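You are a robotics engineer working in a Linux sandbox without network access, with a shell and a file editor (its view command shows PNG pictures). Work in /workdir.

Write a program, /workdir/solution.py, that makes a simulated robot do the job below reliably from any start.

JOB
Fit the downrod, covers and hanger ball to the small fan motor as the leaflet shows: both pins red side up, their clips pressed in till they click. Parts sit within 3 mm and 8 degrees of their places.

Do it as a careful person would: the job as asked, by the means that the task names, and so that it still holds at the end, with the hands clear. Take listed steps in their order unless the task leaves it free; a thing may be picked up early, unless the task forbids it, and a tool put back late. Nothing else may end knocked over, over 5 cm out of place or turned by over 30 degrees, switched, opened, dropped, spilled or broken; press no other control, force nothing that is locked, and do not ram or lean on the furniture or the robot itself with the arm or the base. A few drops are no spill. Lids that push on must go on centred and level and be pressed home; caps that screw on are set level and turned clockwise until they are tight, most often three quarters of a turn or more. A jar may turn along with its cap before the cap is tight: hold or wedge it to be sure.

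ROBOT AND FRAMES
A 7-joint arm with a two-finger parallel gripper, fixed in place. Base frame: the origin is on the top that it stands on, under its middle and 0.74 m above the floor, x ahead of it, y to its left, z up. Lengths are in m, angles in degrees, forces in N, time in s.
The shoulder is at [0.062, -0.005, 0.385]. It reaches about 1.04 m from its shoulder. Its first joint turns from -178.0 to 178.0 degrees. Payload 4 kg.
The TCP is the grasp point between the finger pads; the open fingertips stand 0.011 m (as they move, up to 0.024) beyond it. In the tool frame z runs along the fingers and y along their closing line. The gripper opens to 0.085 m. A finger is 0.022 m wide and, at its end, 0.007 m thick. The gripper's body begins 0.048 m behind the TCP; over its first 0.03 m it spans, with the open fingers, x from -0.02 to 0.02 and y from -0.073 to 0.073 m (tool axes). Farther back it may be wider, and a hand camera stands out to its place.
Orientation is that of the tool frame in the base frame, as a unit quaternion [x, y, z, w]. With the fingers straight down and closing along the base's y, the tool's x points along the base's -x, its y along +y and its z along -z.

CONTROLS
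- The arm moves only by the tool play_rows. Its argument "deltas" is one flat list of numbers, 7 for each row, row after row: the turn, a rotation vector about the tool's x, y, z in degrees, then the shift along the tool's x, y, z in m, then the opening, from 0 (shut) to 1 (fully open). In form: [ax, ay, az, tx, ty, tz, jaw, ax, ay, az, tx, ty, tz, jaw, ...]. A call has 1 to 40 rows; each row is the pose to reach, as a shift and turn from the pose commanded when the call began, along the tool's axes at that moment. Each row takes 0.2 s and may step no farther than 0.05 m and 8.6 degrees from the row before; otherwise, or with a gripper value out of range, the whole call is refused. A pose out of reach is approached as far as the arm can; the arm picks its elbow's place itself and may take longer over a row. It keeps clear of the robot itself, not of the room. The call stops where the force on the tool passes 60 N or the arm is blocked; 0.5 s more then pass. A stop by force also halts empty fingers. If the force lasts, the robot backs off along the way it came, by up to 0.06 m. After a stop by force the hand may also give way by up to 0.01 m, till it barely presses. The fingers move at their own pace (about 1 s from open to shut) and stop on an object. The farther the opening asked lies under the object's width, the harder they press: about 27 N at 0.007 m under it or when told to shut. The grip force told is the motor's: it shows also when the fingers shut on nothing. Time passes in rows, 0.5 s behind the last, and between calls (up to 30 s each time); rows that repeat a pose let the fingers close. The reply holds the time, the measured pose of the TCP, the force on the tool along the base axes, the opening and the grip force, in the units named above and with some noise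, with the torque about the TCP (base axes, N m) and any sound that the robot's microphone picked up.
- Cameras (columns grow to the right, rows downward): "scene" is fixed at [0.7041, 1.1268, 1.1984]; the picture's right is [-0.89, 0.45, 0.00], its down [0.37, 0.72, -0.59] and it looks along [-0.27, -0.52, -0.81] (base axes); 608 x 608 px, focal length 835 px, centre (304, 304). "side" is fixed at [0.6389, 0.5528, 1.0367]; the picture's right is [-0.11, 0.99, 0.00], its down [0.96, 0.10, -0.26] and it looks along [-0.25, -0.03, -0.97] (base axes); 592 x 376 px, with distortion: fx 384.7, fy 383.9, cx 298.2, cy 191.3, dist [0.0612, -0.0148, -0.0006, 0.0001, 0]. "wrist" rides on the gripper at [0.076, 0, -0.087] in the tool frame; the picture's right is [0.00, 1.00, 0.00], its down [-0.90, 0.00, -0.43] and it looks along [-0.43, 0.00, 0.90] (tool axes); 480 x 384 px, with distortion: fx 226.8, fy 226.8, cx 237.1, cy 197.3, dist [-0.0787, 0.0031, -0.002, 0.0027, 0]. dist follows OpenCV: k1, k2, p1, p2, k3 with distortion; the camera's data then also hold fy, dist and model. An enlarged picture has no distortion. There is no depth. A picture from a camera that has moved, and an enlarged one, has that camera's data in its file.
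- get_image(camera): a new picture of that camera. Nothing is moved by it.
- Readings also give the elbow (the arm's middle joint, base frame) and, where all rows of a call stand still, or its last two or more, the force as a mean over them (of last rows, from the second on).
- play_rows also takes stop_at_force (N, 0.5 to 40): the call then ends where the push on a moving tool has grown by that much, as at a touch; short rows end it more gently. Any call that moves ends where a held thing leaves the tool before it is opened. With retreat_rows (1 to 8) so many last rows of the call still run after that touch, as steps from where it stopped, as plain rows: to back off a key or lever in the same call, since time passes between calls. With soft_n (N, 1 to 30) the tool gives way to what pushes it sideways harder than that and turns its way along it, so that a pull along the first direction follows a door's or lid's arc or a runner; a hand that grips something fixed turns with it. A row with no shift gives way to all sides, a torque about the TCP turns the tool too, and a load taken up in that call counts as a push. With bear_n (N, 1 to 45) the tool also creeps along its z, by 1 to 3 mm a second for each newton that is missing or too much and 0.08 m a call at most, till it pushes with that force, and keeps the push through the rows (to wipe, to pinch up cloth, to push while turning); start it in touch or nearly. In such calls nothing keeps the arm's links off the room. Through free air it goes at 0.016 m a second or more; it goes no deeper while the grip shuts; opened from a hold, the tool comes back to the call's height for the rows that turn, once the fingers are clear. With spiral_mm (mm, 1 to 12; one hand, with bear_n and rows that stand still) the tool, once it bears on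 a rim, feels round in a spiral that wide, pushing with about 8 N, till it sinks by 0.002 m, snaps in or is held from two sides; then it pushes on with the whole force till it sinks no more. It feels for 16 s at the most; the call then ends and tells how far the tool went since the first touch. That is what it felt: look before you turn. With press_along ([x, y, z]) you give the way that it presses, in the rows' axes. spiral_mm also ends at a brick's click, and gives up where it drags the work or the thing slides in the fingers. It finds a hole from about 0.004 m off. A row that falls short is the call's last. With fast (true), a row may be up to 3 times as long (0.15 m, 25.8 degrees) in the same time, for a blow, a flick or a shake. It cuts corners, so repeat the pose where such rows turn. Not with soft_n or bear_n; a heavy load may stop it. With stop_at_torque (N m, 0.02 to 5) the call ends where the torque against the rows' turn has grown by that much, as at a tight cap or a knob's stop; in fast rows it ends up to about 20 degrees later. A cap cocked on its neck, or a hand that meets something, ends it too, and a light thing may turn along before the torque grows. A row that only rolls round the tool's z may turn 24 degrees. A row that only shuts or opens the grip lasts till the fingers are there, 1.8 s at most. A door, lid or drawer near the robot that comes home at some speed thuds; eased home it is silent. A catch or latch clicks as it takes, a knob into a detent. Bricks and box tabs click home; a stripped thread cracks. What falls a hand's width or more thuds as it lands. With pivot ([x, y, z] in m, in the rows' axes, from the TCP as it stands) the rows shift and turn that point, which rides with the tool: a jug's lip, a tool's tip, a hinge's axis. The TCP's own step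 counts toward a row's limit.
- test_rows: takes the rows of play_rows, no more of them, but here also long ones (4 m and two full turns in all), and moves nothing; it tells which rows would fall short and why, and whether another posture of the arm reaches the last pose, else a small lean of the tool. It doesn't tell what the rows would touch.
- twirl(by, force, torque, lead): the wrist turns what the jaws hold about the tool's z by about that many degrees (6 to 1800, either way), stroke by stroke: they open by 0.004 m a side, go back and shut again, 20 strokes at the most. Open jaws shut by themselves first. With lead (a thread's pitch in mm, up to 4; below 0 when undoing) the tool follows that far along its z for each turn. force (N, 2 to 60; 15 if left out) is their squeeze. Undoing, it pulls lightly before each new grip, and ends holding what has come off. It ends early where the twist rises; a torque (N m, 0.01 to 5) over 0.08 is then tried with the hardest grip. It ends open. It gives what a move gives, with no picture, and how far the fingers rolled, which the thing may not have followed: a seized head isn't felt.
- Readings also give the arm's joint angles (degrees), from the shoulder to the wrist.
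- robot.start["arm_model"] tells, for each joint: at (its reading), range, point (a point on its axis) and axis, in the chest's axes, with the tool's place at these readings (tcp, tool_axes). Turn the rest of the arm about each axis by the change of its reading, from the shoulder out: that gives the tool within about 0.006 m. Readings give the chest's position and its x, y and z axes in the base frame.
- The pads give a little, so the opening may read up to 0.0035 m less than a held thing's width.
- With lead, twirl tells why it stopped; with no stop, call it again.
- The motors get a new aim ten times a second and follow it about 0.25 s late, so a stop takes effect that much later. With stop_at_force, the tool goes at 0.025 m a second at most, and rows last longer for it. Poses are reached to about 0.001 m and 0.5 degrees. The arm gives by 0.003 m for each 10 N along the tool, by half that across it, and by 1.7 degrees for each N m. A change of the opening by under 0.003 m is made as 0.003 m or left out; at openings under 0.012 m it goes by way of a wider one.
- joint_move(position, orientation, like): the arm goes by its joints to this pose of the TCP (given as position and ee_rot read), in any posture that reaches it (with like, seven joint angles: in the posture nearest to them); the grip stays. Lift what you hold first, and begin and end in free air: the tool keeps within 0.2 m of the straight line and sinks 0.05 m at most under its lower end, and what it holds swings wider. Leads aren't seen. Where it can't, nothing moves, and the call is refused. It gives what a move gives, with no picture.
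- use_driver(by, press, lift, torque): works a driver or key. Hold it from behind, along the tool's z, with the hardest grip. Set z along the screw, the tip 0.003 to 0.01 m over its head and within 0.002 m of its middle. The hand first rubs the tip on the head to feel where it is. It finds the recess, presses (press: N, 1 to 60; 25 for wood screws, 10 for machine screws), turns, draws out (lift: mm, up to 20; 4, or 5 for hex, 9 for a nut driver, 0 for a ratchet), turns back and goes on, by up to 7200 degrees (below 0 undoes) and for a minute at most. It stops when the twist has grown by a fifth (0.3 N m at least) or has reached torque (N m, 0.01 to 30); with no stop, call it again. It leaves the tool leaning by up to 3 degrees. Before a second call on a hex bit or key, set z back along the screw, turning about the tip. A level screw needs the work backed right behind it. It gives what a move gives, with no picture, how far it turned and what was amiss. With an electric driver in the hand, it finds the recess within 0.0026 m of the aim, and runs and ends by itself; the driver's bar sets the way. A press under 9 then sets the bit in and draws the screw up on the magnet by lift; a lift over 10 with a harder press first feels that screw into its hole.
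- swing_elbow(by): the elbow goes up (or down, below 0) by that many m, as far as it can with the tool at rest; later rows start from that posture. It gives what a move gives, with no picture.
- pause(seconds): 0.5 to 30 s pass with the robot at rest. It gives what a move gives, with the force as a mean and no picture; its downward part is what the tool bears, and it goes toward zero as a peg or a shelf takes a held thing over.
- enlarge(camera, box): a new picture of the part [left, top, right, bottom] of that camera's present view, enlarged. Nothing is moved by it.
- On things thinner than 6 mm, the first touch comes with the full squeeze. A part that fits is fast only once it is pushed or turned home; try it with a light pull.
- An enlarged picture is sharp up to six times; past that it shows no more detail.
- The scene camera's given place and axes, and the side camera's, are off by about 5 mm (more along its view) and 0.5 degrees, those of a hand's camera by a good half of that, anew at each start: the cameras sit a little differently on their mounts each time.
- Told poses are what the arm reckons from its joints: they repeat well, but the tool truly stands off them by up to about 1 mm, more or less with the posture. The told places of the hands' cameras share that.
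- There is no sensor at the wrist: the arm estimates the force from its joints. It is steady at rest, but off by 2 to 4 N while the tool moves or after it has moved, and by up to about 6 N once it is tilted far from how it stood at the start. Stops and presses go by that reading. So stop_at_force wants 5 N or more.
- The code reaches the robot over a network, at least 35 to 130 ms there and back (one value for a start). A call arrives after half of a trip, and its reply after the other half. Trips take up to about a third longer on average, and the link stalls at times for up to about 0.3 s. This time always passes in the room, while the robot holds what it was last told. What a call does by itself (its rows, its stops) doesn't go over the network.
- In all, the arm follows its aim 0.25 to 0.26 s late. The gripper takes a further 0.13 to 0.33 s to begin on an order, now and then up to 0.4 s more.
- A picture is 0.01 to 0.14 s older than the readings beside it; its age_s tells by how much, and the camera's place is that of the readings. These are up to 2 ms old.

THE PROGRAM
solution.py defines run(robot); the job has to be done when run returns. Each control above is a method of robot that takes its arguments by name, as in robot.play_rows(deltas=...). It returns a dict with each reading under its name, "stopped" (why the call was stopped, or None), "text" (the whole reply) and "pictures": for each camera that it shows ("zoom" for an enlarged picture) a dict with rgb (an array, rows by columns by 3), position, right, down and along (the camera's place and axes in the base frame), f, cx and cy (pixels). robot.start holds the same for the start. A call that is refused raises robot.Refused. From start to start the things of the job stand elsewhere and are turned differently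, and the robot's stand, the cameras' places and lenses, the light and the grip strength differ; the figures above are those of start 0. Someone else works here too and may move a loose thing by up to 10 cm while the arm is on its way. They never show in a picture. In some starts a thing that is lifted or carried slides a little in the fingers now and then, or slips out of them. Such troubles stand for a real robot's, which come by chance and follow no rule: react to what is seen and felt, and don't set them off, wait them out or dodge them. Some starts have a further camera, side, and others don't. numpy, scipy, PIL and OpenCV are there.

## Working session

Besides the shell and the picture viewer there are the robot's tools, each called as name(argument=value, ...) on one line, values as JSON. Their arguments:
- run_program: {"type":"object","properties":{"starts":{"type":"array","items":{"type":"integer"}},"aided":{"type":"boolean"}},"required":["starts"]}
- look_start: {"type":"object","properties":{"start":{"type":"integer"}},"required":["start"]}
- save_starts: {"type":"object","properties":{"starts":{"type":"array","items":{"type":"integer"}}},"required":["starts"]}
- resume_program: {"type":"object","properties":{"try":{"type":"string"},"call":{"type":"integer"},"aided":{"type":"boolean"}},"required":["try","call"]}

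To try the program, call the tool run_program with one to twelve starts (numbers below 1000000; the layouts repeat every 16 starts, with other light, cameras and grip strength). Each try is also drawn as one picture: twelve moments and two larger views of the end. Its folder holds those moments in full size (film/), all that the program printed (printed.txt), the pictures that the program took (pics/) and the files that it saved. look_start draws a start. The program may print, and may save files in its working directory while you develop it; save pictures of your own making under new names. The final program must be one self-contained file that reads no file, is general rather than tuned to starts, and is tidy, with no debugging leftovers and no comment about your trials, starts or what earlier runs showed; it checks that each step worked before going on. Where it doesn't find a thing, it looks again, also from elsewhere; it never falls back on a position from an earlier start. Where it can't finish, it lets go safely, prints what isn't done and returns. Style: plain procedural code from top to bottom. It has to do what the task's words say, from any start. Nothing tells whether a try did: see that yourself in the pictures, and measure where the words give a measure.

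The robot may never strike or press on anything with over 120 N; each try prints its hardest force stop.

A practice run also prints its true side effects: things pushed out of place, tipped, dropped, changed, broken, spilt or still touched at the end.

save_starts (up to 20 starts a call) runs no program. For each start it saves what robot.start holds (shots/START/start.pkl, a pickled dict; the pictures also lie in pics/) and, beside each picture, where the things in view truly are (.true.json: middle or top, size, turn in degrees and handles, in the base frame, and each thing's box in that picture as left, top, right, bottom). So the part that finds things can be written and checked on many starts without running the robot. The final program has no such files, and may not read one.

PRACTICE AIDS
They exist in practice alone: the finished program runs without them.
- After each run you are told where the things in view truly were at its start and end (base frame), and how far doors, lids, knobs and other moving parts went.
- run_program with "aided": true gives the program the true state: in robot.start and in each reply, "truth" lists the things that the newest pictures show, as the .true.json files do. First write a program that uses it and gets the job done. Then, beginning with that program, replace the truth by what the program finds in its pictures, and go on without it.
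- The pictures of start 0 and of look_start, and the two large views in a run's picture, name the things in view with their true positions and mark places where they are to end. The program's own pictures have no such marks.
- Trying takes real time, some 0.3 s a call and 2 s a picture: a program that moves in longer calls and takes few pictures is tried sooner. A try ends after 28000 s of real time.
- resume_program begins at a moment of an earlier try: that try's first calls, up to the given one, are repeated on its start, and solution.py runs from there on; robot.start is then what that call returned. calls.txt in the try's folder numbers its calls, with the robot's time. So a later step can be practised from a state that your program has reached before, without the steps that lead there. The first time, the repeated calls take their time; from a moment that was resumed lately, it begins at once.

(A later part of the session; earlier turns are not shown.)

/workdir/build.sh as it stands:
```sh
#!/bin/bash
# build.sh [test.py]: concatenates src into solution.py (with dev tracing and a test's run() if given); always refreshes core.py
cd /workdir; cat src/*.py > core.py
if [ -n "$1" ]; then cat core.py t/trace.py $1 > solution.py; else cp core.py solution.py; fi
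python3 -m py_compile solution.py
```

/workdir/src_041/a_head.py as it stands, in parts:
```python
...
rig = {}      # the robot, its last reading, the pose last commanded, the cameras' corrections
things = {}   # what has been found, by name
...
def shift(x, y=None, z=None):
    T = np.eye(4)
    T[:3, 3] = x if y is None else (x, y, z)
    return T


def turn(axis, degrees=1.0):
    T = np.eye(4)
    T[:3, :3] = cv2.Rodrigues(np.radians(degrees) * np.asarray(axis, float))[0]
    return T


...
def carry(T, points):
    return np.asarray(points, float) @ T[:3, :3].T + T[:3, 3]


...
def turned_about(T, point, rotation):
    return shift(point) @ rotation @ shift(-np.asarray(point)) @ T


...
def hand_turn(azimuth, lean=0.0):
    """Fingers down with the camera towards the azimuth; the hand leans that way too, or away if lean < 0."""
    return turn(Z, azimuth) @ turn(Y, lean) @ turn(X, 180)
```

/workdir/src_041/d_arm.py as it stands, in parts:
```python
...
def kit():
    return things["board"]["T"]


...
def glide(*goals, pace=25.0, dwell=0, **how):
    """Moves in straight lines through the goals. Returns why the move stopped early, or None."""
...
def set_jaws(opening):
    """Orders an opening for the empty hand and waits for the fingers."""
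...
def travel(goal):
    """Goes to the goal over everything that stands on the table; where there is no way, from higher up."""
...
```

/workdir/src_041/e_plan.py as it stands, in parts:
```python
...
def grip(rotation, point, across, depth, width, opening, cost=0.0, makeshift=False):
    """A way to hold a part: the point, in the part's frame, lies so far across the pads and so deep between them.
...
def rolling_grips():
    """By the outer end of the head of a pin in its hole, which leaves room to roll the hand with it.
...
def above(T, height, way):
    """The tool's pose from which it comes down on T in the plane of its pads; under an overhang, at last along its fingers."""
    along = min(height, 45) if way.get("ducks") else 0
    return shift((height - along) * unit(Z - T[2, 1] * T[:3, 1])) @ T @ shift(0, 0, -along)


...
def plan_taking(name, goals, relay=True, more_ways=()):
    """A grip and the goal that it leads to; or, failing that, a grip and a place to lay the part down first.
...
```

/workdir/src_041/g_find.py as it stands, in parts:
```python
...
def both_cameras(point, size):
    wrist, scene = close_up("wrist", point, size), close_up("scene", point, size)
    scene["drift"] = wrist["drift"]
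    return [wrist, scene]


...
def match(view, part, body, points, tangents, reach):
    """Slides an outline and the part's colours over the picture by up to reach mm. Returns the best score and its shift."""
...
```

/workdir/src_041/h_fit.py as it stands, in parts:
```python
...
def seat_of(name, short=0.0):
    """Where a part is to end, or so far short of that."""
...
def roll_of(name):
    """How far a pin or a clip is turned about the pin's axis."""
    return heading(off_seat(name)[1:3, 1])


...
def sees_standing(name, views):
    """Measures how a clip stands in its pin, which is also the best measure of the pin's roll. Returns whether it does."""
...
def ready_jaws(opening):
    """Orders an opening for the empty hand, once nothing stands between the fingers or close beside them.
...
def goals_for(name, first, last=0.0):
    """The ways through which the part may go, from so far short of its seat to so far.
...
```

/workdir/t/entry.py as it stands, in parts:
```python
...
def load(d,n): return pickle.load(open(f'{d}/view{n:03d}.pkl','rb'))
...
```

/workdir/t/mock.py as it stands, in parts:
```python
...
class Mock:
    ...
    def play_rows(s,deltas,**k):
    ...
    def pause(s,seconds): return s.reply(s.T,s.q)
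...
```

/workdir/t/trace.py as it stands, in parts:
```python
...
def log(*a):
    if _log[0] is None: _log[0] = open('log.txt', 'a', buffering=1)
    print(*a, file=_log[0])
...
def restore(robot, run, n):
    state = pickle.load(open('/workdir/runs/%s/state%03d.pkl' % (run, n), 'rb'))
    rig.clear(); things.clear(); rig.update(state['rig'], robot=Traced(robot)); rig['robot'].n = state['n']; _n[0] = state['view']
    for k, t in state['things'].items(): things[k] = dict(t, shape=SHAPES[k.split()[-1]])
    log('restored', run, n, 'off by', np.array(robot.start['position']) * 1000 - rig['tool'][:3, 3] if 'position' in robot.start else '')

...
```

```bash
cd /workdir && cat > t/lowexp.py <<'EOF'
def true_tilt():
    for cam in ('scene', 'wrist'):
        for t in rig['robot'].get_image(camera=cam).get('truth', []):
            if t['name'] == 'cross pin' and abs(t['centre'][2] - .107) < .003: return t['tilt']
def signed():
    name = 'lower clip'
    sees_standing(name, both_cameras(carry(seat_of(name), 18 * Z), 100))
    return roll_of(name)
def run(robot):
  try:
    restore(robot, '040_start295', 297); rig['missed'] = []
    pin = 'lower pin'
    way, goal, _ = plan_taking(pin, goals_for(pin, 0), False, rolling_grips())
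    T_pin = seat_of(pin) @ way['T']
    opts = [things['rod']['T'] @ grip(hand_turn(a, 0), (0, 0, 140), 0, 12, 21.3, 40)['T'] for a in (0, 180)]
    T_rod = min(opts, key=awkwardness); ky = kit()[:3, 1]; kx = kit()[:3, 0]
    def set_roll(r):
        now = signed()
        ready_jaws(way['opening']); travel(above(T_pin, 45, way)); glide(T_pin, pace=4); set_jaws(way['width'] - 8)
        glide(turned_about(rig['aim'], seat_of(pin)[:3, 3], turn(seat_of(pin)[:3, 0], r)), pace=1, dwell=2)
        set_jaws(way['opening']); glide(above(rig['aim'], 45, way), pace=6)
        set_jaws(32); travel(shift(0, 0, 45) @ T_rod); glide(T_rod, pace=8)
        return true_tilt(), signed()
    for r0 in (0, 5, 0, 5):
        for mode in ('sudden', 'slow'):
            out = ['r0 %d %s start %s %.1f |' % (r0, mode, *set_roll(r0))]
            for d in (-2, 2, -3, 3, -4, -3, -4, 4):
                if mode == 'sudden':
                    set_jaws(25); glide(shift(np.sign(d) * (abs(d) + 1.85) * ky) @ T_rod, pace=1.5, dwell=2); a = true_tilt()
                    set_jaws(40); glide(T_rod, pace=5)
                else:
                    set_jaws(25); glide(shift(np.sign(d) * (abs(d) + 1.85) * ky) @ T_rod, pace=1.5, dwell=2); a = true_tilt()
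                    glide(T_rod, pace=0.7, dwell=2)
                out.append('%+d:%s>%s' % (d, a, true_tilt()))
            set_jaws(32); glide(shift(0, 0, 45) @ T_rod, pace=8)
            out.append('| end %.1f' % signed()); print(*out); log('EXP', *out)
  except Exception:
    log(traceback.format_exc()); print(traceback.format_exc()[-600:])
EOF
./build.sh t/lowexp.py
```

```text
(no output)
```

resume_program(try="040_start295", call=297, aided=true)

```text
start 295: the program ran to its end; ended at 1104 s after 523 calls; force stops 0; side effects: none; picture: runs/041_start295/film.png
truly, at the start (base frame, m): short downrod middle [0.217, 0.615, 0.085], turned 115.0 degrees; cross pin middle [0.278, 0.588, 0.014], turned -106.0 degrees; coupling cover middle [0.47, 0.771, 0.051], turned 128.0 degrees; trim ring middle [0.481, 0.341, 0.012], turned -15.0 degrees; white canopy middle [0.318, 0.097, 0.035], turned -140.0 degrees; hanger ball middle [0.227, 0.715, 0.035], turned 60.0 degrees; cross pin middle [0.369, 0.649, 0.014], turned -32.0 degrees; spring clip middle [0.394, 0.236, 0.034], turned 90.0 degrees; spring clip middle [0.394, 0.296, 0.034], turned 90.0 degrees
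truly, at the end (base frame, m): short downrod middle [0.282, 0.44, 0.167], turned 90.0 degrees; cross pin middle [0.282, 0.44, 0.107], turned 90.0 degrees; coupling cover middle [0.47, 0.771, 0.051], turned 128.0 degrees; trim ring middle [0.482, 0.341, 0.012], turned -14.0 degrees; white canopy middle [0.318, 0.097, 0.035], turned -140.0 degrees; hanger ball middle [0.227, 0.715, 0.035], turned 60.0 degrees; cross pin middle [0.369, 0.649, 0.014], turned -32.0 degrees; spring clip middle [0.394, 0.236, 0.034], turned 90.0 degrees; spring clip middle [0.278, 0.419, 0.117], turned 91.0 degrees; small fan motor middle [0.282, 0.44, 0.066], turned 90.0 degrees; green kit board middle [0.312, 0.44, 0.017], turned 90.0 degrees; downrod leaflet middle [0.006, 0.464, 0.133], turned 85.0 degrees
r0 0 sudden start 0 -4.9 | -2:0>2 +2:1>2 -3:0>0 +3:3>0 -4:2>0 -3:1>3 -4:1>3 +4:13>15 | end -12.5
r0 0 slow start 0 -3.4 | -2:1>0 +2:0>0 -3:1>0 +3:4>0 -4:2>0 -3:1>1 -4:1>2 +4:9>5 | end -2.5
r0 5 sudden start 4 4.2 | -2:4>4 +2:3>3 -3:3>0 +3:2>0 -4:2>3 -3:2>6 -4:4>8 +4:19>21 | end -21.7
r0 5 slow start 6 6.1 | -2:8>7 +2:7>6 -3:8>8 +3:7>7 -4:8>10 -3:8>11 -4:9>11 +4:5>2 | end -1.6
r0 0 sudden start 0 -2.9 | -2:1>1 +2:2>0 -3:2>0 +3:4>0 -4:2>0 -3:2>6 -4:4>7 +4:17>22 | end -0.8
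r0 0 slow start 0 -4.4 | -2:1>0 +2:2>0 -3:1>0 +3:3>0 -4:2>1 -3:1>1 -4:2>0 +4:7>6 | end -4.4
r0 5 sudden start 0 -2.1 | -2:1>1 +2:1>0 -3:1>1 +3:5>0 -4:2>0 -3:1>1 -4:0>3 +4:10>2 | end -6.4
r0 5 slow start 0 -2.7 | -2:0>0 +2:1>0 -3:1>0 +3:2>0 -4:2>1 -3:0>1 -4:1>0 +4:7>4 | end -5.9
```

```bash
cd /workdir && ls runs | tail -3 && tail -c 600 solution.py && grep -h "^EXP" runs/041_start295/log.txt | cut -c1-140; pgrep -af "python3 -m t\." || echo "no background jobs"
```

```text
040_start295
040_start296
041_start295
ky) @ T_rod, pace=1.5, dwell=2); a = true_tilt()
                    set_jaws(40); glide(T_rod, pace=5)
                else:
                    set_jaws(25); glide(shift(np.sign(d) * (abs(d) + 1.85) * ky) @ T_rod, pace=1.5, dwell=2); a = true_tilt()
                    glide(T_rod, pace=0.7, dwell=2)
                out.append('%+d:%s>%s' % (d, a, true_tilt()))
            set_jaws(32); glide(shift(0, 0, 45) @ T_rod, pace=8)
            out.append('| end %.1f' % signed()); print(*out); log('EXP', *out)
  except Exception:
    log(traceback.format_exc()); print(traceback.format_exc()[-600:])
EXP r0 0 sudden start 0 -4.9 | -2:0>2 +2:1>2 -3:0>0 +3:3>0 -4:2>0 -3:1>3 -4:1>3 +4:13>15 | end -12.5
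EXP r0 0 slow start 0 -3.4 | -2:1>0 +2:0>0 -3:1>0 +3:4>0 -4:2>0 -3:1>1 -4:1>2 +4:9>5 | end -2.5
EXP r0 5 sudden start 4 4.2 | -2:4>4 +2:3>3 -3:3>0 +3:2>0 -4:2>3 -3:2>6 -4:4>8 +4:19>21 | end -21.7
EXP r0 5 slow start 6 6.1 | -2:8>7 +2:7>6 -3:8>8 +3:7>7 -4:8>10 -3:8>11 -4:9>11 +4:5>2 | end -1.6
EXP r0 0 sudden start 0 -2.9 | -2:1>1 +2:2>0 -3:2>0 +3:4>0 -4:2>0 -3:2>6 -4:4>7 +4:17>22 | end -0.8
EXP r0 0 slow start 0 -4.4 | -2:1>0 +2:2>0 -3:1>0 +3:3>0 -4:2>1 -3:1>1 -4:2>0 +4:7>6 | end -4.4
EXP r0 5 sudden start 0 -2.1 | -2:1>1 +2:1>0 -3:1>1 +3:5>0 -4:2>0 -3:1>1 -4:0>3 +4:10>2 | end -6.4
EXP r0 5 slow start 0 -2.7 | -2:0>0 +2:1>0 -3:1>0 +3:2>0 -4:2>1 -3:0>1 -4:1>0 +4:7>4 | end -5.9
no background jobs
```

```bash
cd /workdir
cat > t/ytip.py <<'EOF'
# true sideways offset of the rod's top per phase (from the ball's / rod's truth) and the program's own estimate at release
import pickle,sys,glob,re,numpy as np
for b in sys.argv[1:]:
  for d in sorted(glob.glob(f'runs/{b}_start*')):
    phase={}; cur=''; on=False; seq=0
    for l in open(d+'/log.txt'):
        if l.startswith('DONE canopy'): on=True
        if l.startswith('>>'): cur=l[3:].strip()[:23]; seq+=1
        m=re.match(r'\s+view (\d+) wrist',l)
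        if m and on: phase[int(m[1])]=(seq,cur)
    rows={}; tilt=None
    for n in sorted(phase):
        try: dd=pickle.load(open(f'{d}/view{n:03d}.pkl','rb'))
        except: continue
        tr=dd['truth'] or []; K=dd['things']['board'][0]
        low=[t for t in tr if t['name']=='cross pin' and abs(t['centre'][2]-.107)<.003]
        ball=[t for t in tr if t['name']=='hanger ball' and .215<t['centre'][2]<.262]
        if low and ball:
            off=1000*(np.array(ball[0]['centre'])-low[0]['centre'])[:2]@K[:2,:2]
            if np.hypot(*off)<12: rows.setdefault(phase[n],[]).append((off[1],low[0]['tilt']))
    out=[]
    for (s,p),v in rows.items():
        y=np.array([a for a,_ in v])
        if np.abs(y).max()>=1.9: out.append('%s y[%s] tilt %d>%d;'%(p,' '.join('%.0f'%a for a in y[:14]),v[0][1],v[-1][1]))
    if rows: print(d[5:].replace('_start',' '),'end',list(rows.values())[-1][-1][1],*out)
EOF
timeout 550 python3 -m t.ytip 037 038 039 040 | cut -c1-330
```

```text
037 264 end 2
037 265 end 0
037 266 end 0
037 267 end 0
037 268 end 0
037 269 end 0
037 270 end 0
037 271 end 0
037 272 end 1
037 273 end 20 slide_home ball y[5 5 4] tilt 7>16; let_go ball y[4] tilt 17>17; pick upper pin y[4 4] tilt 17>17; recover upper pin y[4 4] tilt 17>17; search y[4 4] tilt 17>17; pick upper pin y[4 4] tilt 17>17; pick upper pin y[4 4] tilt 17>17; lift upper pin y[4] tilt 17>17; bring_in upper pin y[4] tilt 17>17; show_pin upper pi
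037 274 end 0
037 275 end 0
038 277 end 4
038 278 end 0
038 279 end 0
038 280 end 0
038 281 end 1
038 282 end 0
038 283 end 0
038 284 end 1
038 285 end 0
038 287 end 0
039 288 end 0
039 289 end 2
039 290 end 5
039 291 end 0
039 292 end 0
039 293 end 0
039 294 end 0
039 295 end 15 press_down upper clip 9 y[-3 -4 -3] tilt 3>6;
039 296 end 52 press_down upper clip 9 y[-2 -4 -3] tilt 1>1; press_down upper clip 7 y[-1 -1 -1 -1 -3 -3 -4 -4 -5 -6 -6 -6 -6 -6] tilt 2>12; inspect_clip upper clip y[-6 -6] tilt 13>13; square_up upper clip y[-6 -6] tilt 13>13; inspect_clip upper clip y[-6 -6] tilt 14>14; square_up upper clip y[-6 -6] tilt 14>14; inspect_clip up
039 298 end 1
039 299 end 0
040 253 end 0
040 260 end 1
040 261 end 0 slide_home ball y[-1 -1 -2 -1 -1 -1] tilt 0>1;
040 267 end 0
040 277 end 1
040 279 end 9
040 284 end 1
040 293 end 0
040 294 end 0
040 295 end 30 slide_home ball y[-2] tilt 3>3;
040 296 end 0
```

```bash
cd /workdir && cat sl.sh; ./sl.sh 040_start295 ">> bring_in ball" 75 | grep -v "view \|enlar\|pause\|drift$" | cut -c1-210
```

```text
#!/bin/bash
# sl.sh RUN FROMPATTERN NLINES [nth]: compact log excerpt
n=$(grep -n -- "$2" runs/$1/log.txt | sed -n "${4:-1}p" | cut -d: -f1)
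tail -n +$n runs/$1/log.txt | grep -v "enlarge\|pause\|get_image\|view.*scene\|rod change" | sed 's/  */ /g; s/\. / /g; s/\.\]/]/g; s/OBSERVE//; s/drift.*//; s/.stop_at_force.: //; s/change.*now//; s/row.*//; s/play_//; s/view \([0-9]*\) wrist/v\1/; s/\[ /[/g; s/ \]/]/g' | cut -c1-150 | head -$3 | awk '{ if ($1 ~ /^v[0-9]/ || $1=="ok" || $1=="BAD") printf "%s", $0; else print }'
>> bring_in ball
LOW ball [320, 320, 320, 320] cpu 1
 #451  t 726.4 [-41.8 21.4 320.1] [-28.6 -11.7 -179.7] F [1.9 0 0.3] w 30.8 
 v198 ok ['rod'] [] 0.94 [[0.95, 0.9], [0.93, 0.57]]  v200 ok ['ball', 'rod'] [] 0.87 [[0.83, 1.0], [0.91, 1.0]]  ball  [-40.4 19.4 266.5] [1.7 0.3 0.6] 
 #457  {8} t 732.9 [-1 1.2 320.1] [-28.6 -12.6 179.9] F [-0.6 0.5 0.9] w 30.8 
 v202 ok ['ball', 'rod'] [] 0.91 [[0.89, 1.0], [0.92, 1.0]]  ball  [0.8 -0.9 266.8] [1.7 -0.1 -0.4] misfit [71.8 0.9 0.5]
 #461  {8} t 736.2 [-1.8 1.1 308.8] [-28.6 -12.7 179.8] F [0.9 -0.2 2.3] w 30.8 
 v204 ok ['ball', 'rod'] [] 0.91 [[0.89, 1.0], [0.94, 1.0]]  ball  [0.5 -0.7 255.5] [1.7 -0.1 -0.4] misfit [60.5 0.7 0.4]
 #465  {8} t 739.2 [-1.9 0.2 303.5] [-28.7 -12.1 179.9] F [1.4 0.3 4] w 30.8 
 v206 ok ['ball', 'rod'] [] 0.92 [[0.89, 1.0], [0.95, 1.0]]  ball  [-1.5 0 248.8] [1.6 0.3 -0.1] misfit [53.8 2.4 0.3]
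 #469  {8} t 742.3 [-0.3 -0.1 301.3] [-29.1 -12.5 -179.6] F [0.3 1.1 1.8] w 30.8 
>> slide_home ball
 #470  {7.0} t 744.2 [0.6 -0.5 297.5] [-29.1 -12.3 -179.6] F [0.9 0.4 2.7] w 30.8 STOP 
 v208 ok ['ball', 'rod'] [] 0.91 [[0.89, 1.0], [0.94, 1.0]]  ball  [0.4 0.1 242.3] [1.2 -0.1 0.3] misfit [47.2 1.1 0.5]
 #474  {15} t 747.4 [0.2 -0.3 300.6] [-29.1 -12.4 -179.7] F [2.2 -0.1 0.9] w 30.8 
 v210 ok ['ball', 'rod'] [] 0.92 [[0.9, 1.0], [0.95, 1.0]]  ball  [0.4 -0 245.4] [1.2 -0 0.4] misfit [50.2 1.1 0.5]
 #478  {12} t 750.2 [0.7 -0.6 300] [-28.5 -12.3 179.9] F [1.2 0.4 0.9] w 30.8 
 #479  t 751.2 [1.8 -1.1 300.3] [-28.5 -12.3 179.9] F [0.5 0.4 1.7] w 30.8 
 #480  {7.5} t 753.1 [2.2 -1.1 297.5] [-28.5 -12.3 179.9] F [1 -0.1 1.6] w 30.8 STOP 
 v212 ok ['ball', 'rod'] [] 0.91 [[0.88, 1.0], [0.93, 1.0]]  ball  [2.2 -1.8 243] [1.8 0.2 0] misfit [47.8 2.3 0.3]
 #484  {15} t 756.2 [1.9 -0.7 300.7] [-28.5 -12.3 179.9] F [1.8 0.6 0.1] w 30.8 
 #485  t 757.3 [-0.1 -1.1 300] [-28.5 -12.3 179.9] F [2 -0.1 0.4] w 30.8 
 #486  {8.0} t 759.2 [0.2 -0.7 297.6] [-28.5 -12.6 179.9] F [0.7 -0.5 2.4] w 30.8 STOP 
 v214 ok ['ball', 'rod'] [] 0.92 [[0.9, 1.0], [0.94, 1.0]]  ball  [0.2 -1.3 242.8] [1.8 0.1 -0] misfit [47.5 0.4 0.2]
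 #490  {15} t 762.4 [-0.5 -0.5 300.8] [-28.5 -12.6 179.9] F [1.4 0.1 0.9] w 30.8 
 #491  t 763.5 [1.4 0 300.2] [-28.6 -12.5 179.9] F [1.2 0.3 0.5] w 30.8 
 #492  {8.5} t 765.3 [1.7 -0.2 297.4] [-28.6 -12.5 179.9] F [1.2 0.6 3.8] w 30.8 STOP 
 v216 ok ['ball', 'rod'] [] 0.92 [[0.88, 1.0], [0.94, 1.0]]  ball  [1.4 -0.7 242.8] [1.8 0.2 0.1] misfit [47.5 0.9 0.3]
 #496  {15} t 768.7 [1.1 -0.1 300.8] [-28.5 -12.6 179.9] F [0.9 0.3 1.6] w 30.8 
 #497  t 769.7 [0.2 -2.1 300.4] [-28.6 -12.5 179.9] F [1.1 1.6 2.4] w 30.8 
 #498  {9.0} t 771.8 [0.9 -2.1 297.2] [-28.6 -12.5 179.9] F [0.2 1.1 3.8] w 30.8 STOP 
 v218 ok ['ball', 'rod'] [] 0.91 [[0.88, 1.0], [0.93, 1.0]]  ball  [0.2 -2 242.8] [1.8 0.2 0.1] misfit [47.4 1.3 0.3]
 #502  {15} t 774.8 [1.2 -2 301] [-28.5 -12.6 179.9] F [0.4 0.1 -0.1] w 30.8 
 #503  t 776.1 [2.6 -1.2 300.3] [-28.6 -12.5 179.9] F [0.1 0.6 1.2] w 30.8 
 #504  {9.5} t 778.2 [2.9 -0.9 297.4] [-28.6 -12.5 179.9] F [-0.6 0.4 2.4] w 30.8 STOP 
 v220 ok ['ball', 'rod'] [] 0.93 [[0.91, 1.0], [0.94, 1.0]]  ball  [2.5 -1.4 243.1] [1.8 0.3 0.1] misfit [47.8 2.2 0.4]
 #508  {15} t 781.3 [2.5 -0.8 300.4] [-28.6 -12.5 179.9] F [-0.2 -0 -0.1] w 30.8 
 #509  t 782.8 [-0.9 -0.8 300.7] [-28.5 -12.6 179.9] F [1.2 -0.6 1] w 30.8 
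 #510  {10.0} t 790.4 [-1 -0.6 249.1] [-28.6 -12.5 179.9] F [1 -0.8 2.5] w 30.8 
 v222 ok ['ball', 'rod'] [] 0.93 [[0.92, 1.0], [0.95, 1.0]]  ball  [-0.7 -1.1 195.3] [1.9 0.4 0.2] misfit [0 1.7 0.6]
>> let_go ball
 #514  t 794.1 [-0.9 -0.6 249.2] [-28.6 -12.5 179.9] F [1.2 -0.9 2.8] w 50.4 
 #515  t 796.6 [-1.1 -0.9 298.7] [-28.5 -12.6 179.9] F [1.7 0.5 -0.7] w 50.4 
 v224 ok ['ball', 'rod'] [] 0.96 [[0.94, 1.0], [0.98, 1.0]]  ball  [-1.1 0 194.9] [1.8 0.3 0.3] misfit [-0.4 2.5 0.5]
DONE ball [-0.4 2.5 0.5] [-1.1 0 194.9] [1.8 0.3 0.3]
==== checkpoint ball call 518
PLAN upper pin cpu 5 None
```

```bash
cd /workdir && cat t/rt.py; ./sl.sh 040_start279 ">> slide_home ball" 22 | cut -c1-200;  ./sl.sh 040_start279 ">> push_through upper pin" 50 | grep -v "OBSERVE" | cut -c1-200
```

```text
# true lower pin tilt, rod and ball per wrist view, in the kit frame
import pickle,sys,re,numpy as np
d='runs/'+sys.argv[1]; a,b=int(sys.argv[2]),int(sys.argv[3]); phase={}; cur=''
for l in open(d+'/log.txt'):
    if l.startswith('>>'): cur=l[3:].strip()[:22]
    m=re.match(r'\s+view (\d+) wrist',l)
    if m: phase[int(m[1])]=cur
for n in sorted(phase):
    if a<=n<=b:
        dd=pickle.load(open(f'{d}/view{n:03d}.pkl','rb')); K=np.linalg.inv(dd['things']['board'][0]); o=[]
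        for t in dd['truth']:
            p=K[:3,:3]@(1000*np.array(t['centre']))+K[:3,3]
            if np.hypot(*p[:2])<30 and any(k in t['name'] for k in ('pin','short','ball','cover','clip','canopy')): o.append('%s(%.0f,%.0f,%.0f)y%d t%d'%(t['name'].split()[-1][-3:],*p,t['yaw'],t['tilt']))
        R=K@dd['things']['rod'][0]; top=R[:3,:3]@[0,0,152]+R[:3,3]
        print(n,phase[n][:14],*o,'| est top %.1f %.1f'%tuple(top[:2]))
>> slide_home ball
 #475  {7.0} t 766.5 [-3.3 0.1 247.3] [0.6 -11.7 179.9] F [-0.3 1.2 0.8] w 30.9 
 v207 ok ['ball', 'rod'] [] 0.89 [[0.88, 1.0], [0.91, 0.82]]  ball  [-0.3 0.1 195.2] [0.6 0.1 0.1] misfit [0.2 1.1 0.3]
>> let_go ball
 #479  t 769.5 [-3.4 0.2 247.2] [0.6 -11.7 179.9] F [-0.4 1.3 -0] w 50.0 
 #480  t 772.0 [-3.5 0.3 296.5] [0.6 -11.7 179.9] F [0.5 1.2 -2.2] w 50.0 
 v209 ok ['ball', 'rod'] [] 0.93 [[0.92, 1.0], [0.95, 1.0]]  ball  [-0.3 0.2 195] [0.7 0.1 0.1] misfit [-0 1.4 0.4]
DONE ball [-0 1.4 0.4] [-0.3 0.2 195] [0.7 0.1 0.1]
==== checkpoint ball call 483
PLAN upper pin cpu 5 ('[11.5 0 26.2] [0 0 180]', 'w 12 cost 6', 'direct short 0 roll 0')
>> pick upper pin
 #484  t 780.2 [-3.5 0.3 296.6] [0.6 -11.7 179.9] F [0.5 1.1 -2.3] w 24.1 
 #485  t 782.7 [-3.2 0 340] [0.6 -11.7 179.9] F [0.1 0.6 -2.5] w 24.1 
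 #486 joint t 790.2 [159.7 -91.1 339.6] [-122 -5.9 -178.8] F [0.5 0.4 -0.3] w 24.1 [66 60 3 20 3 99 -96]
 #487  t 793.1 [195.9 -107.4 88.3] [-122 -5.9 -178.8] F [-0.3 0.4 -1.2] w 24.1 
 v211 ok ['upper pin'] [] 0.88 [[0.86, 1.0], [0.91, 1.0]]  upper pin  [200.7 -100.7 15.8] [-122.2 -6.1 -0.7] 
>> push_through upper pin
 #519  t 835.5 [53.4 0.2 253.4] [0.1 -0.4 -179] F [0.3 0 -0.8] w 11.9 
 v228 ok ['ball'] [] 0.90 [[0.84, 0.46], [0.95, 1.0]]  ball  [-0.4 -0 195.2] [1 0.2 0.1] misfit [0.4 0.8 0.7]
 v230 ok ['upper pin', 'ball', 'rod'] [] 0.85 [[0.9, 0.86], [0.79, 0.28]]  upper pin  [42.2 0.3 227] [0.1 0.5 -1] misfit [26.5 0.2 1.1]
 ball  [-0.4 0 195.2] [0.2 0.1 0.2] misfit [0.4 1 0.2]
 #525  t 838.9 [34.8 -0.1 253.4] [0.2 -0.3 -178.9] F [-0.1 0.5 -0.3] w 11.9 
 v232 ok ['ball'] [] 0.93 [[0.89, 0.58], [0.96, 0.69]]  ball  [-0.5 -0.4 195.2] [0.2 0.1 0.2] misfit [0.4 0.9 0.2]
 v234 ok ['upper pin', 'ball', 'rod'] [] 0.80 [[0.84, 0.69], [0.71, 0.13]]  upper pin  [23.6 -0.6 227.3] [0.1 0.5 -1] misfit [7.7 0.1 1.1]
 ball  [-0.2 -0.3 195.4] [-0.2 0.1 0.4] misfit [0.7 0.8 0.7]
 #531  {7} t 843.1 [25.8 -0.1 253.5] [0.1 -0.3 -178.9] F [0.2 -0.4 -1.2] w 11.9 
 v236 ok ['ball'] [] 0.89 [[0.87, 0.55], [0.92, 0.56]]  ball  [-1.3 0.1 195.4] [-0.2 0.1 0.4] misfit [0.7 1.9 0.7]
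 v238 ok ['upper pin', 'ball', 'rod'] [] 0.82 [[0.75, 0.66], [0.89, 0.26]]  upper pin  [14.6 -0.3 226.9] [0.1 0.7 -1.2] misfit [0.3 0.3 1.4]
 ball  [-1.6 -0.1 195.2] [-0.1 -0.2 0.4] misfit [0.4 1 0.6]
>> let_go upper pin
 #537  t 847.0 [25.9 -0 253.2] [0.1 -0.3 -178.9] F [0.1 -0.4 -1.1] w 24.5 
 #538  t 849.4 [25.9 -0 303.9] [0.1 -0.4 -179] F [0.2 -0.3 -1.4] w 24.5 
 v240 ok ['upper pin', 'ball', 'rod'] [] 0.85 [[0.84, 0.67], [0.86, 0.83]]  upper pin  [15.3 -0.7 226.7] [-0.1 0.1 -2.7] misfit [0.1 0.5 2.8]
 ball  [-0.9 -0.4 195.2] [-0.1 0.2 0.2] misfit [0.4 1.2 0.4]
DONE upper pin [0.1 0.5 2.8] [15.3 -0.7 226.7] [-0.1 0.1 -2.7]
==== checkpoint upper pin call 541
PLAN upper clip cpu 7 ('[0 5 57] [-90 0 180]', 'w 1 cost 0', 'direct short 0 roll 0')
>> pick upper clip
 #542  t 860.6 [25.7 -0.4 340.2] [0.1 -0.3 -178.9] F [0.1 0.6 -1.9] w 24.5 
 #543 joint t 866.6 [-246.6 -112.3 339.6] [-180 25.1 -179.8] F [0.7 1.7 -1.6] w 24.5 [23 11 14 114 -34 56 -80]
 #544  t 869.2 [-246.4 -111.6 108.8] [-179.8 25.1 -179.9] F [0.7 0.9 -1.4] w 24.5 
 v242 ok ['upper clip'] [] 0.98 [[0.97, 0.78], [0.99, 0.78]]  upper clip  [-205.9 -115.6 13.4] [-0.2 2 -0.3] 
 #548  t 872.3 [-246.5 -112.5 109.5] [-180 24.8 179.8] F [0.1 1.3 -2.9] w 13.3 
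 #549  t 874.0 [-245.8 -112.5 160.6] [-180 24.7 179.9] F [0.1 0.6 -2.6] w 13.3 
 #550 joint t 878.3 [-202.2 -111.1 160.3] [-90 -0.4 177.9] F [0.1 -0.1 -1.9] w 13.3 [37 35 1 111 2 35 -39]
 #551  t 879.5 [-202.7 -110.7 115.3] [-90.1 -0.2 177.9] F [0.8 0.8 0.2] w 13.3 
 v244 ok ['upper clip'] [] 0.93 [[0.87, 0.79], [0.98, 0.78]]  upper clip  [-206.1 -115.3 13.5] [-1.1 2.9 -0.1] 
 #555  {8} t 884.0 [-205.9 -109.6 85.1] [-90.1 -0.2 180] F [0.7 0.7 -2.1] w 13.3 
```

```bash
cd /workdir && python3 -m t.rt 040_start295 150 300 | cut -c1-200 | awk 'NR%1==0' | grep -v "pick\|lift" | head -60; echo; python3 -m t.rt 040_start279 140 290 | cut -c1-200 | grep -v "pick\|lift\|ring\|canopy" | head -44
```

```text
150 let_go cover rod(1,0,167)y90 t0 pin(1,1,107)y90 t0 ver(-0,1,126)y130 t0 lip(-20,4,118)y91 t0 | est top -2.1 0.3
158 bring_in ring rod(1,0,167)y90 t0 pin(1,1,107)y90 t0 ver(-0,1,126)y130 t0 lip(-20,4,118)y91 t0 | est top -1.9 -0.1
160 bring_in ring rod(1,0,167)y90 t0 pin(1,1,107)y90 t0 ver(-0,1,126)y130 t0 lip(-20,4,118)y91 t0 | est top -1.5 -0.4
162 bring_in ring rod(1,0,167)y90 t0 pin(1,1,107)y90 t0 ver(-0,1,126)y130 t0 lip(-20,4,118)y91 t0 | est top -0.8 -1.5
164 bring_in ring rod(1,0,167)y90 t0 pin(1,1,107)y90 t0 ver(-0,1,126)y130 t0 lip(-20,4,118)y91 t0 | est top 0.1 -0.9
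166 slide_home rin rod(1,0,167)y90 t0 pin(1,1,107)y90 t0 ver(-0,1,126)y130 t0 lip(-20,4,118)y91 t0 | est top -0.7 0.1
168 let_go ring rod(1,0,167)y90 t0 pin(1,1,107)y90 t0 ver(-0,1,126)y130 t0 lip(-20,4,118)y91 t0 | est top -1.1 0.2
178 bring_in canop rod(1,0,167)y90 t0 pin(1,1,107)y90 t0 ver(-0,1,126)y130 t0 opy(-1,0,291)y12 t0 lip(-20,4,118)y91 t0 | est top -0.8 -0.2
180 bring_in canop rod(1,0,167)y90 t0 pin(1,1,107)y90 t0 ver(-0,1,126)y130 t0 opy(-1,0,291)y12 t0 lip(-20,4,118)y91 t0 | est top 0.1 -0.5
182 bring_in canop rod(1,0,167)y90 t0 pin(1,1,107)y90 t0 ver(-0,1,126)y130 t0 opy(-1,0,291)y12 t0 lip(-20,4,118)y91 t0 | est top 1.2 -1.4
184 bring_in canop rod(1,0,167)y90 t0 pin(1,1,107)y90 t0 ver(-0,1,126)y130 t0 opy(1,0,275)y12 t1 lip(-20,4,118)y91 t0 | est top 1.2 -1.4
186 bring_in canop rod(1,0,167)y90 t0 pin(1,1,107)y90 t0 ver(-0,1,126)y130 t0 opy(1,1,204)y12 t1 lip(-20,4,118)y91 t0 | est top 1.5 -1.5
188 slide_home can rod(1,0,167)y90 t0 pin(1,1,107)y90 t0 ver(-0,1,126)y130 t0 opy(1,1,181)y12 t1 lip(-20,4,118)y91 t0 | est top -0.2 -0.8
190 let_go canopy rod(1,0,167)y90 t0 pin(1,1,107)y90 t0 ver(-0,1,126)y130 t0 opy(-0,1,181)y12 t0 lip(-20,4,118)y91 t0 | est top -0.1 -0.6
198 bring_in ball rod(1,0,167)y90 t0 pin(1,1,107)y90 t0 ver(-0,1,126)y130 t0 opy(-0,1,181)y12 t0 lip(-20,4,118)y91 t0 | est top 0.5 -1.2
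200 bring_in ball rod(1,0,167)y90 t0 pin(1,1,107)y90 t0 ver(-0,1,126)y130 t0 opy(-0,1,181)y12 t0 lip(-20,4,118)y91 t0 | est top -0.1 -0.9
202 bring_in ball rod(1,0,167)y90 t0 pin(1,1,107)y90 t0 ver(-0,1,126)y130 t0 opy(-0,1,181)y12 t0 all(2,1,292)y92 t1 lip(-20,4,118)y91 t0 | est top 0.0 -1.9
204 bring_in ball rod(1,0,167)y90 t0 pin(1,1,107)y90 t0 ver(-0,1,126)y130 t0 opy(-0,1,181)y12 t0 all(1,1,281)y92 t1 lip(-20,4,118)y91 t0 | est top -0.0 -0.8
206 bring_in ball rod(1,0,167)y90 t0 pin(1,1,107)y90 t0 ver(-0,1,126)y130 t0 opy(-0,1,181)y12 t0 all(1,0,275)y92 t0 lip(-20,4,118)y91 t0 | est top -0.1 -0.8
208 slide_home bal rod(1,0,167)y90 t0 pin(1,1,107)y90 t1 ver(-0,1,126)y130 t0 opy(-0,1,181)y12 t0 all(3,0,269)y91 t0 lip(-20,4,117)y92 t1 | est top 0.8 -0.8
210 slide_home bal rod(1,0,167)y90 t0 pin(1,1,107)y90 t1 ver(-0,1,126)y130 t0 opy(-0,1,181)y12 t0 all(3,0,272)y91 t0 lip(-20,4,117)y92 t1 | est top 1.0 -0.9
212 slide_home bal rod(-0,1,167)y90 t0 pin(1,1,107)y90 t0 ver(-0,1,126)y130 t0 opy(-0,1,181)y12 t0 all(5,-1,269)y92 t0 lip(-20,4,118)y91 t0 | est top 1.1 -1.0
214 slide_home bal rod(-0,1,167)y91 t0 pin(1,1,107)y90 t0 ver(-0,1,126)y130 t0 opy(-0,1,181)y12 t0 all(3,-1,269)y92 t0 lip(-20,4,117)y91 t0 | est top 0.1 -1.0
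216 slide_home bal rod(1,0,167)y91 t0 pin(1,1,107)y90 t0 ver(-0,1,126)y130 t0 opy(-0,1,181)y12 t0 all(4,-1,269)y92 t0 lip(-20,4,118)y91 t0 | est top 0.5 -0.9
218 slide_home bal rod(-0,1,167)y90 t0 pin(1,1,107)y90 t0 ver(-0,1,126)y130 t0 opy(-0,1,181)y12 t0 all(3,-2,269)y92 t0 lip(-20,4,118)y91 t0 | est top 0.7 -1.2
220 slide_home bal rod(1,0,167)y90 t0 pin(1,1,107)y90 t0 ver(-0,1,126)y130 t0 opy(-0,1,181)y12 t0 all(5,-1,269)y92 t0 lip(-20,4,118)y91 t0 | est top 0.0 -0.7
222 slide_home bal rod(1,0,167)y90 t1 pin(1,1,107)y90 t3 ver(-0,1,126)y130 t0 opy(-0,0,181)y12 t0 all(2,-1,221)y92 t0 lip(-19,4,118)y92 t4 | est top 0.4 -1.0
224 let_go ball rod(1,1,167)y90 t0 pin(1,1,107)y90 t12 ver(-0,1,126)y130 t0 opy(-0,0,181)y12 t0 all(1,0,220)y92 t0 lip(-19,6,117)y92 t12 | est top 1.0 -2.0
232 lay_down upper rod(1,1,167)y90 t0 pin(1,1,107)y90 t12 ver(-0,1,126)y130 t0 opy(-0,0,181)y12 t0 all(1,0,220)y92 t0 lip(-19,6,117)y92 t12 | est top 1.2 -1.4
234 let_go upper p rod(1,1,167)y90 t0 pin(1,1,107)y90 t12 ver(-0,1,126)y130 t0 opy(-0,0,181)y12 t0 all(1,0,220)y92 t0 lip(-19,6,117)y92 t12 | est top 1.2 -1.4
242 bring_in upper rod(1,1,167)y90 t0 pin(1,1,107)y90 t12 ver(-0,1,126)y130 t0 opy(-0,0,181)y12 t0 all(1,0,220)y92 t0 lip(-19,6,117)y92 t12 | est top 1.2 -1.4
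246 show_pin upper rod(1,1,167)y90 t0 pin(1,1,107)y90 t12 ver(-0,1,126)y130 t0 opy(-0,0,181)y12 t0 all(1,0,220)y92 t0 lip(-19,6,117)y92 t12 | est top 1.3 -2.0
248 show_pin upper rod(1,1,167)y90 t0 pin(1,1,107)y90 t12 ver(-0,1,126)y130 t0 opy(-0,0,181)y12 t0 all(1,0,220)y92 t0 lip(-19,6,117)y92 t12 | est top 1.7 -2.2
250 show_pin upper rod(1,1,167)y90 t0 pin(1,1,107)y90 t12 ver(-0,1,126)y130 t0 opy(-0,0,181)y12 t0 all(1,0,220)y92 t0 lip(-19,6,117)y92 t12 | est top 1.7 -2.2
252 show_pin upper rod(1,1,167)y90 t0 pin(1,1,107)y90 t12 ver(-0,1,126)y130 t0 opy(-0,0,181)y12 t0 all(1,0,220)y92 t0 lip(-19,6,117)y92 t12 | est top 1.6 -1.3
254 show_pin upper rod(1,1,167)y90 t0 pin(1,1,107)y90 t12 ver(-0,1,126)y130 t0 opy(-0,0,181)y12 t0 all(1,0,220)y92 t0 lip(-19,6,117)y92 t12 | est top 1.5 -0.7
256 push_through u rod(1,1,167)y90 t0 pin(1,1,107)y90 t14 ver(-0,1,126)y130 t0 opy(-0,0,181)y12 t0 all(-0,0,220)y92 t0 pin(28,1,227)y92 t1 lip(-19,7,116)y92 t14 | est top 1.3 -0.1
258 push_through u rod(1,1,167)y90 t0 pin(1,1,107)y90 t14 ver(-0,1,126)y130 t0 opy(-0,0,181)y12 t0 all(-0,0,220)y92 t0 pin(28,1,227)y92 t1 lip(-19,7,116)y92 t14 | est top 0.3 -0.2
260 push_through u rod(1,1,167)y91 t0 pin(1,1,107)y91 t16 ver(-0,1,126)y130 t0 opy(-0,0,181)y12 t0 all(1,1,220)y92 t0 pin(7,0,227)y92 t1 lip(-19,7,116)y92 t17 | est top 0.1 0.2
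262 push_through u rod(1,1,167)y91 t0 pin(1,1,107)y91 t17 ver(-0,1,126)y130 t0 opy(-0,0,181)y12 t0 all(1,1,220)y92 t0 pin(7,0,227)y92 t1 lip(-19,7,116)y92 t17 | est top 0.7 0.3
264 push_through u rod(-0,1,167)y91 t1 pin(1,1,107)y91 t17 ver(-0,1,126)y130 t0 opy(-0,0,181)y12 t0 all(-1,1,220)y92 t1 pin(-1,0,227)y92 t1 lip(-19,7,116)y92 t17 | est top -0.4 0.5
266 push_through u rod(-0,1,167)y91 t1 pin(1,1,107)y91 t17 ver(-0,1,126)y130 t0 opy(-0,0,181)y12 t0 all(-1,1,220)y92 t1 pin(-1,0,227)y92 t1 lip(-19,7,116)y92 t17 | est top -2.1 0.6
268 let_go upper p rod(1,1,167)y91 t0 pin(1,1,107)y91 t19 ver(-0,1,126)y130 t0 opy(-0,0,181)y12 t0 all(-0,1,220)y92 t0 pin(-0,1,227)y91 t2 lip(-19,7,116)y92 t19 | est top -2.0 -0.0
279 bring_in upper rod(1,1,167)y91 t0 pin(1,1,107)y91 t19 ver(-0,1,126)y130 t0 opy(-0,0,181)y12 t0 all(-0,1,220)y92 t0 pin(-0,1,227)y91 t2 lip(-19,7,116)y92 t19 | est top -1.3 0.7
281 bring_in upper rod(1,1,167)y91 t0 pin(1,1,107)y91 t19 ver(-0,1,126)y130 t0 opy(-0,0,181)y12 t0 all(-0,1,220)y92 t0 pin(-0,1,227)y91 t2 lip(-19,7,116)y92 t19 | est top -0.7 0.5
283 bring_in upper rod(1,1,167)y91 t0 pin(1,1,107)y91 t19 ver(-0,1,126)y130 t0 opy(-0,0,181)y12 t0 all(-0,1,220)y92 t0 pin(-0,1,227)y91 t2 lip(-21,3,262)y92 t1 lip(-19,7,116)y92 t19 | est top -0.7 0.5
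285 bring_in upper rod(1,1,167)y91 t0 pin(1,1,107)y91 t19 ver(-0,1,126)y130 t0 opy(-0,0,181)y12 t0 all(-0,1,220)y92 t0 pin(-0,1,227)y91 t2 lip(-21,3,259)y92 t1 lip(-19,7,116)y92 t19 | est top -0.7 0.5
287 bring_in upper rod(1,1,167)y91 t0 pin(1,1,107)y91 t19 ver(-0,1,126)y130 t0 opy(-0,0,181)y12 t0 all(-0,1,220)y92 t0 pin(-0,1,227)y91 t2 lip(-20,3,255)y92 t1 lip(-19,7,116)y92 t19 | est top -0.7 0.5
289 find_hole uppe rod(1,1,167)y91 t0 pin(1,1,107)y91 t19 ver(-0,1,126)y130 t0 opy(-0,0,181)y12 t0 all(-0,1,220)y92 t0 pin(-0,1,227)y92 t0 lip(-21,3,243)y92 t0 lip(-19,7,116)y92 t19 | est top -0.7 0.5
291 press_down upp rod(1,1,167)y91 t0 pin(1,1,107)y91 t24 ver(-0,0,126)y130 t0 opy(-0,0,181)y12 t0 all(-0,1,220)y93 t0 pin(-0,1,227)y93 t5 lip(-20,2,237)y92 t5 lip(-19,8,115)y92 t24 | est top -0.7 0.5
293 press_down upp rod(-0,0,167)y91 t0 pin(1,1,107)y91 t30 ver(-0,0,126)y130 t0 opy(-0,0,181)y12 t0 all(-0,0,220)y93 t1 pin(-0,0,227)y93 t2 lip(-21,2,237)y91 t2 lip(-19,9,115)y92 t30 | est top -0.3 0.
295 inspect_clip u rod(1,1,167)y91 t0 pin(1,1,107)y90 t30 ver(-0,0,126)y130 t0 opy(-0,0,181)y12 t0 all(-0,1,220)y93 t0 pin(-0,1,227)y92 t1 lip(-20,3,237)y91 t1 lip(-19,9,114)y92 t31 | est top -0.9 -0.
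297 inspect_clip u rod(1,1,167)y91 t0 pin(1,1,107)y90 t30 ver(-0,0,126)y130 t0 opy(-0,0,181)y12 t0 all(-0,1,220)y93 t0 pin(-0,1,227)y92 t1 lip(-20,3,237)y91 t1 lip(-19,9,114)y92 t31 | est top -0.3 -0.

147 slide_home cov rod(-1,-0,167)y89 t0 pin(-1,-0,107)y90 t1 ver(-1,-0,126)y127 t0 | est top -2.0 0.5
149 let_go cover rod(-1,-0,167)y89 t0 pin(-1,-0,107)y90 t2 ver(-1,-0,126)y127 t0 | est top -1.4 1.1
165 slide_home rin rod(-1,-0,167)y89 t0 pin(-1,-0,107)y90 t2 ver(-1,-0,126)y127 t0 | est top -0.6 -0.8
167 slide_home rin rod(-1,-0,167)y89 t0 pin(-1,-0,107)y90 t2 ver(-1,-0,126)y127 t0 | est top -0.6 -0.8
187 slide_home can rod(-1,-0,167)y89 t0 pin(-1,-0,107)y90 t3 ver(-1,-0,126)y127 t0 opy(-1,-0,181)y11 t1 | est top 0.1 -0.5
207 slide_home bal rod(-1,-0,167)y89 t0 pin(-1,-0,107)y90 t4 ver(-1,-0,126)y127 t0 opy(-1,-0,181)y11 t0 all(-1,1,220)y91 t0 | est top 0.1 -0.1
209 let_go ball rod(-1,-0,167)y89 t0 pin(-1,-0,107)y90 t4 ver(-1,-0,126)y127 t0 opy(-1,-0,181)y11 t0 all(-1,1,220)y91 t0 | est top 0.1 -1.0
220 show_pin upper rod(-1,-0,167)y89 t0 pin(-1,-0,107)y90 t4 ver(-1,-0,126)y127 t0 opy(-1,-0,181)y11 t0 all(-1,1,220)y91 t0 | est top 0.4 -0.9
222 show_pin upper rod(-1,-0,167)y89 t0 pin(-1,-0,107)y90 t4 ver(-1,-0,126)y127 t0 opy(-1,-0,181)y11 t0 all(-1,1,220)y91 t0 | est top -0.0 -0.5
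224 show_pin upper rod(-1,-0,167)y89 t0 pin(-1,-0,107)y90 t4 ver(-1,-0,126)y127 t0 opy(-1,-0,181)y11 t0 all(-1,1,220)y91 t0 | est top -0.0 -0.5
226 show_pin upper rod(-1,-0,167)y89 t0 pin(-1,-0,107)y90 t4 ver(-1,-0,126)y127 t0 opy(-1,-0,181)y11 t0 all(-1,1,220)y91 t0 | est top -0.1 -0.5
228 push_through u rod(-1,-0,167)y90 t0 pin(-1,-0,107)y90 t6 ver(-1,-0,126)y127 t0 opy(-1,-0,181)y11 t0 all(-1,1,220)y90 t0 pin(25,1,227)y90 t0 | est top -0.0 -0.7
230 push_through u rod(-1,-0,167)y90 t0 pin(-1,-0,107)y90 t6 ver(-1,-0,126)y127 t0 opy(-1,-0,181)y11 t0 all(-1,1,220)y90 t0 pin(25,1,227)y90 t0 | est top 0.1 -0.8
232 push_through u rod(-1,-0,167)y90 t0 pin(-1,-0,107)y90 t8 ver(-1,-0,126)y127 t0 opy(-1,-0,181)y11 t0 all(-1,-0,220)y90 t0 pin(6,-0,227)y90 t1 | est top 0.3 -0.7
234 push_through u rod(-1,-0,167)y90 t0 pin(-1,-0,107)y90 t8 ver(-1,-0,126)y127 t0 opy(-1,-0,181)y11 t0 all(-1,-0,220)y90 t0 pin(6,-0,227)y90 t1 | est top 0.2 -1.1
236 push_through u rod(-2,1,167)y90 t0 pin(-1,-0,107)y90 t7 ver(-1,-0,126)y127 t0 opy(-1,-0,181)y11 t0 all(-3,1,220)y90 t0 pin(-3,1,227)y90 t1 | est top 0.5 -0.9
238 push_through u rod(-2,-0,167)y90 t0 pin(-1,-0,107)y90 t7 ver(-1,-0,126)y127 t0 opy(-1,-0,181)y11 t0 all(-3,1,220)y90 t0 pin(-3,1,227)y90 t1 | est top -0.6 -0.4
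240 let_go upper p rod(-1,-0,167)y90 t0 pin(-1,-0,107)y90 t7 ver(-1,-0,126)y127 t0 opy(-1,-0,181)y11 t0 all(-2,-0,220)y90 t0 pin(-2,-0,227)y90 t0 | est top -0.6 -0.6
261 find_hole uppe rod(-1,-0,167)y90 t0 pin(-1,-0,107)y90 t7 ver(-1,-0,126)y127 t0 opy(-1,-0,181)y11 t0 all(-2,-0,220)y90 t0 pin(-2,-0,227)y89 t0 lip(-22,4,243)y90 t1 | est top 0.3 -1.3
263 find_hole uppe rod(-1,-0,167)y90 t0 pin(-1,-0,107)y90 t7 ver(-1,-0,126)y127 t0 opy(-1,-0,181)y11 t0 all(-2,-0,220)y90 t0 pin(-2,-0,227)y89 t0 lip(-22,4,243)y90 t1 | est top 0.3 -1.3
265 find_hole uppe rod(-1,-0,167)y90 t0 pin(-1,-0,107)y90 t7 ver(-1,-0,126)y127 t0 opy(-1,-0,181)y11 t0 all(-2,-0,220)y90 t0 pin(-2,-0,227)y89 t0 lip(-22,4,243)y90 t1 | est top 0.3 -1.3
267 press_down upp rod(-2,1,167)y89 t1 pin(-1,-0,107)y90 t4 ver(-1,-0,126)y127 t0 opy(-1,-0,181)y11 t0 all(-2,1,220)y89 t2 pin(-2,1,227)y88 t7 lip(-23,4,237)y90 t6 | est top 0.3 -1.3
269 press_down upp rod(-2,1,167)y89 t1 pin(-1,-0,107)y90 t4 ver(-1,-0,126)y127 t0 opy(-1,-0,181)y11 t0 all(-3,1,220)y89 t2 pin(-3,1,227)y88 t4 lip(-23,4,237)y90 t2 | est top -1.1 -0.7
271 inspect_clip u rod(-1,-0,167)y89 t0 pin(-1,-0,107)y90 t9 ver(-1,-0,126)y127 t0 opy(-1,-0,181)y11 t0 all(-2,-0,220)y89 t0 pin(-1,-0,227)y89 t0 lip(-22,4,237)y91 t0 | est top -1.9 -0.9
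273 inspect_clip u rod(-1,-0,167)y89 t0 pin(-1,-0,107)y90 t9 ver(-1,-0,126)y127 t0 opy(-1,-0,181)y11 t0 all(-2,-0,220)y89 t0 pin(-1,-0,227)y89 t0 lip(-22,4,237)y91 t0 | est top -0.7 -1.3
```

```bash
cd /workdir && cat > solution.py <<'EOF'
def tilt(robot):
    for cam in ('wrist', 'scene'):
        for t in robot.get_image(camera=cam).get('truth', []):
            if t['name'] == 'cross pin' and abs(t['centre'][2] - .107) < .003: return t['tilt']
def run(robot):
    print('before', tilt(robot), robot.start.get('width'))
    for w in (34.3, 37.5, 50):
        r = robot.play_rows(deltas=[0, 0, 0, 0, 0, 0, w / 85])
        print(w, round(r['width'] * 1000, 1), tilt(robot))
    robot.pause(seconds=2); print('after', tilt(robot))
EOF
```

```text
(no output)
```

resume_program(try="040_start295", call=513, aided=true)

```text
start 295: the program ran to its end; ended at 799 s after 9 calls; force stops 0; side effects: none; picture: runs/042_start295/film.png
truly, at the start (base frame, m): short downrod middle [0.217, 0.615, 0.085], turned 115.0 degrees; cross pin middle [0.278, 0.588, 0.014], turned -106.0 degrees; coupling cover middle [0.47, 0.771, 0.051], turned 128.0 degrees; trim ring middle [0.481, 0.341, 0.012], turned -15.0 degrees; white canopy middle [0.318, 0.097, 0.035], turned -140.0 degrees; hanger ball middle [0.227, 0.715, 0.035], turned 60.0 degrees; cross pin middle [0.369, 0.649, 0.014], turned -32.0 degrees; spring clip middle [0.394, 0.236, 0.034], turned 90.0 degrees; spring clip middle [0.394, 0.296, 0.034], turned 90.0 degrees
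truly, at the end (base frame, m): short downrod middle [0.282, 0.44, 0.167], turned 90.0 degrees; cross pin middle [0.282, 0.44, 0.107], turned 90.0 degrees; coupling cover middle [0.282, 0.439, 0.126], turned 130.0 degrees; trim ring middle [0.283, 0.439, 0.149], turned 16.0 degrees; white canopy middle [0.283, 0.439, 0.181], turned 12.0 degrees; hanger ball middle [0.283, 0.44, 0.22], turned 92.0 degrees; cross pin middle [0.369, 0.649, 0.014], turned -32.0 degrees; spring clip middle [0.394, 0.236, 0.034], turned 90.0 degrees; small fan motor middle [0.282, 0.44, 0.066], turned 90.0 degrees; green kit board middle [0.312, 0.44, 0.017], turned 90.0 degrees; downrod leaflet middle [0.006, 0.464, 0.133], turned 85.0 degrees
before 4 0.0308
34.3 34.4 12
37.5 37.2 12
50 50.4 12
after 12
```

```bash
cd /workdir && sed -i 's/(34.3, 37.5, 50)/(50,)/' solution.py
```

```text
(no output)
```

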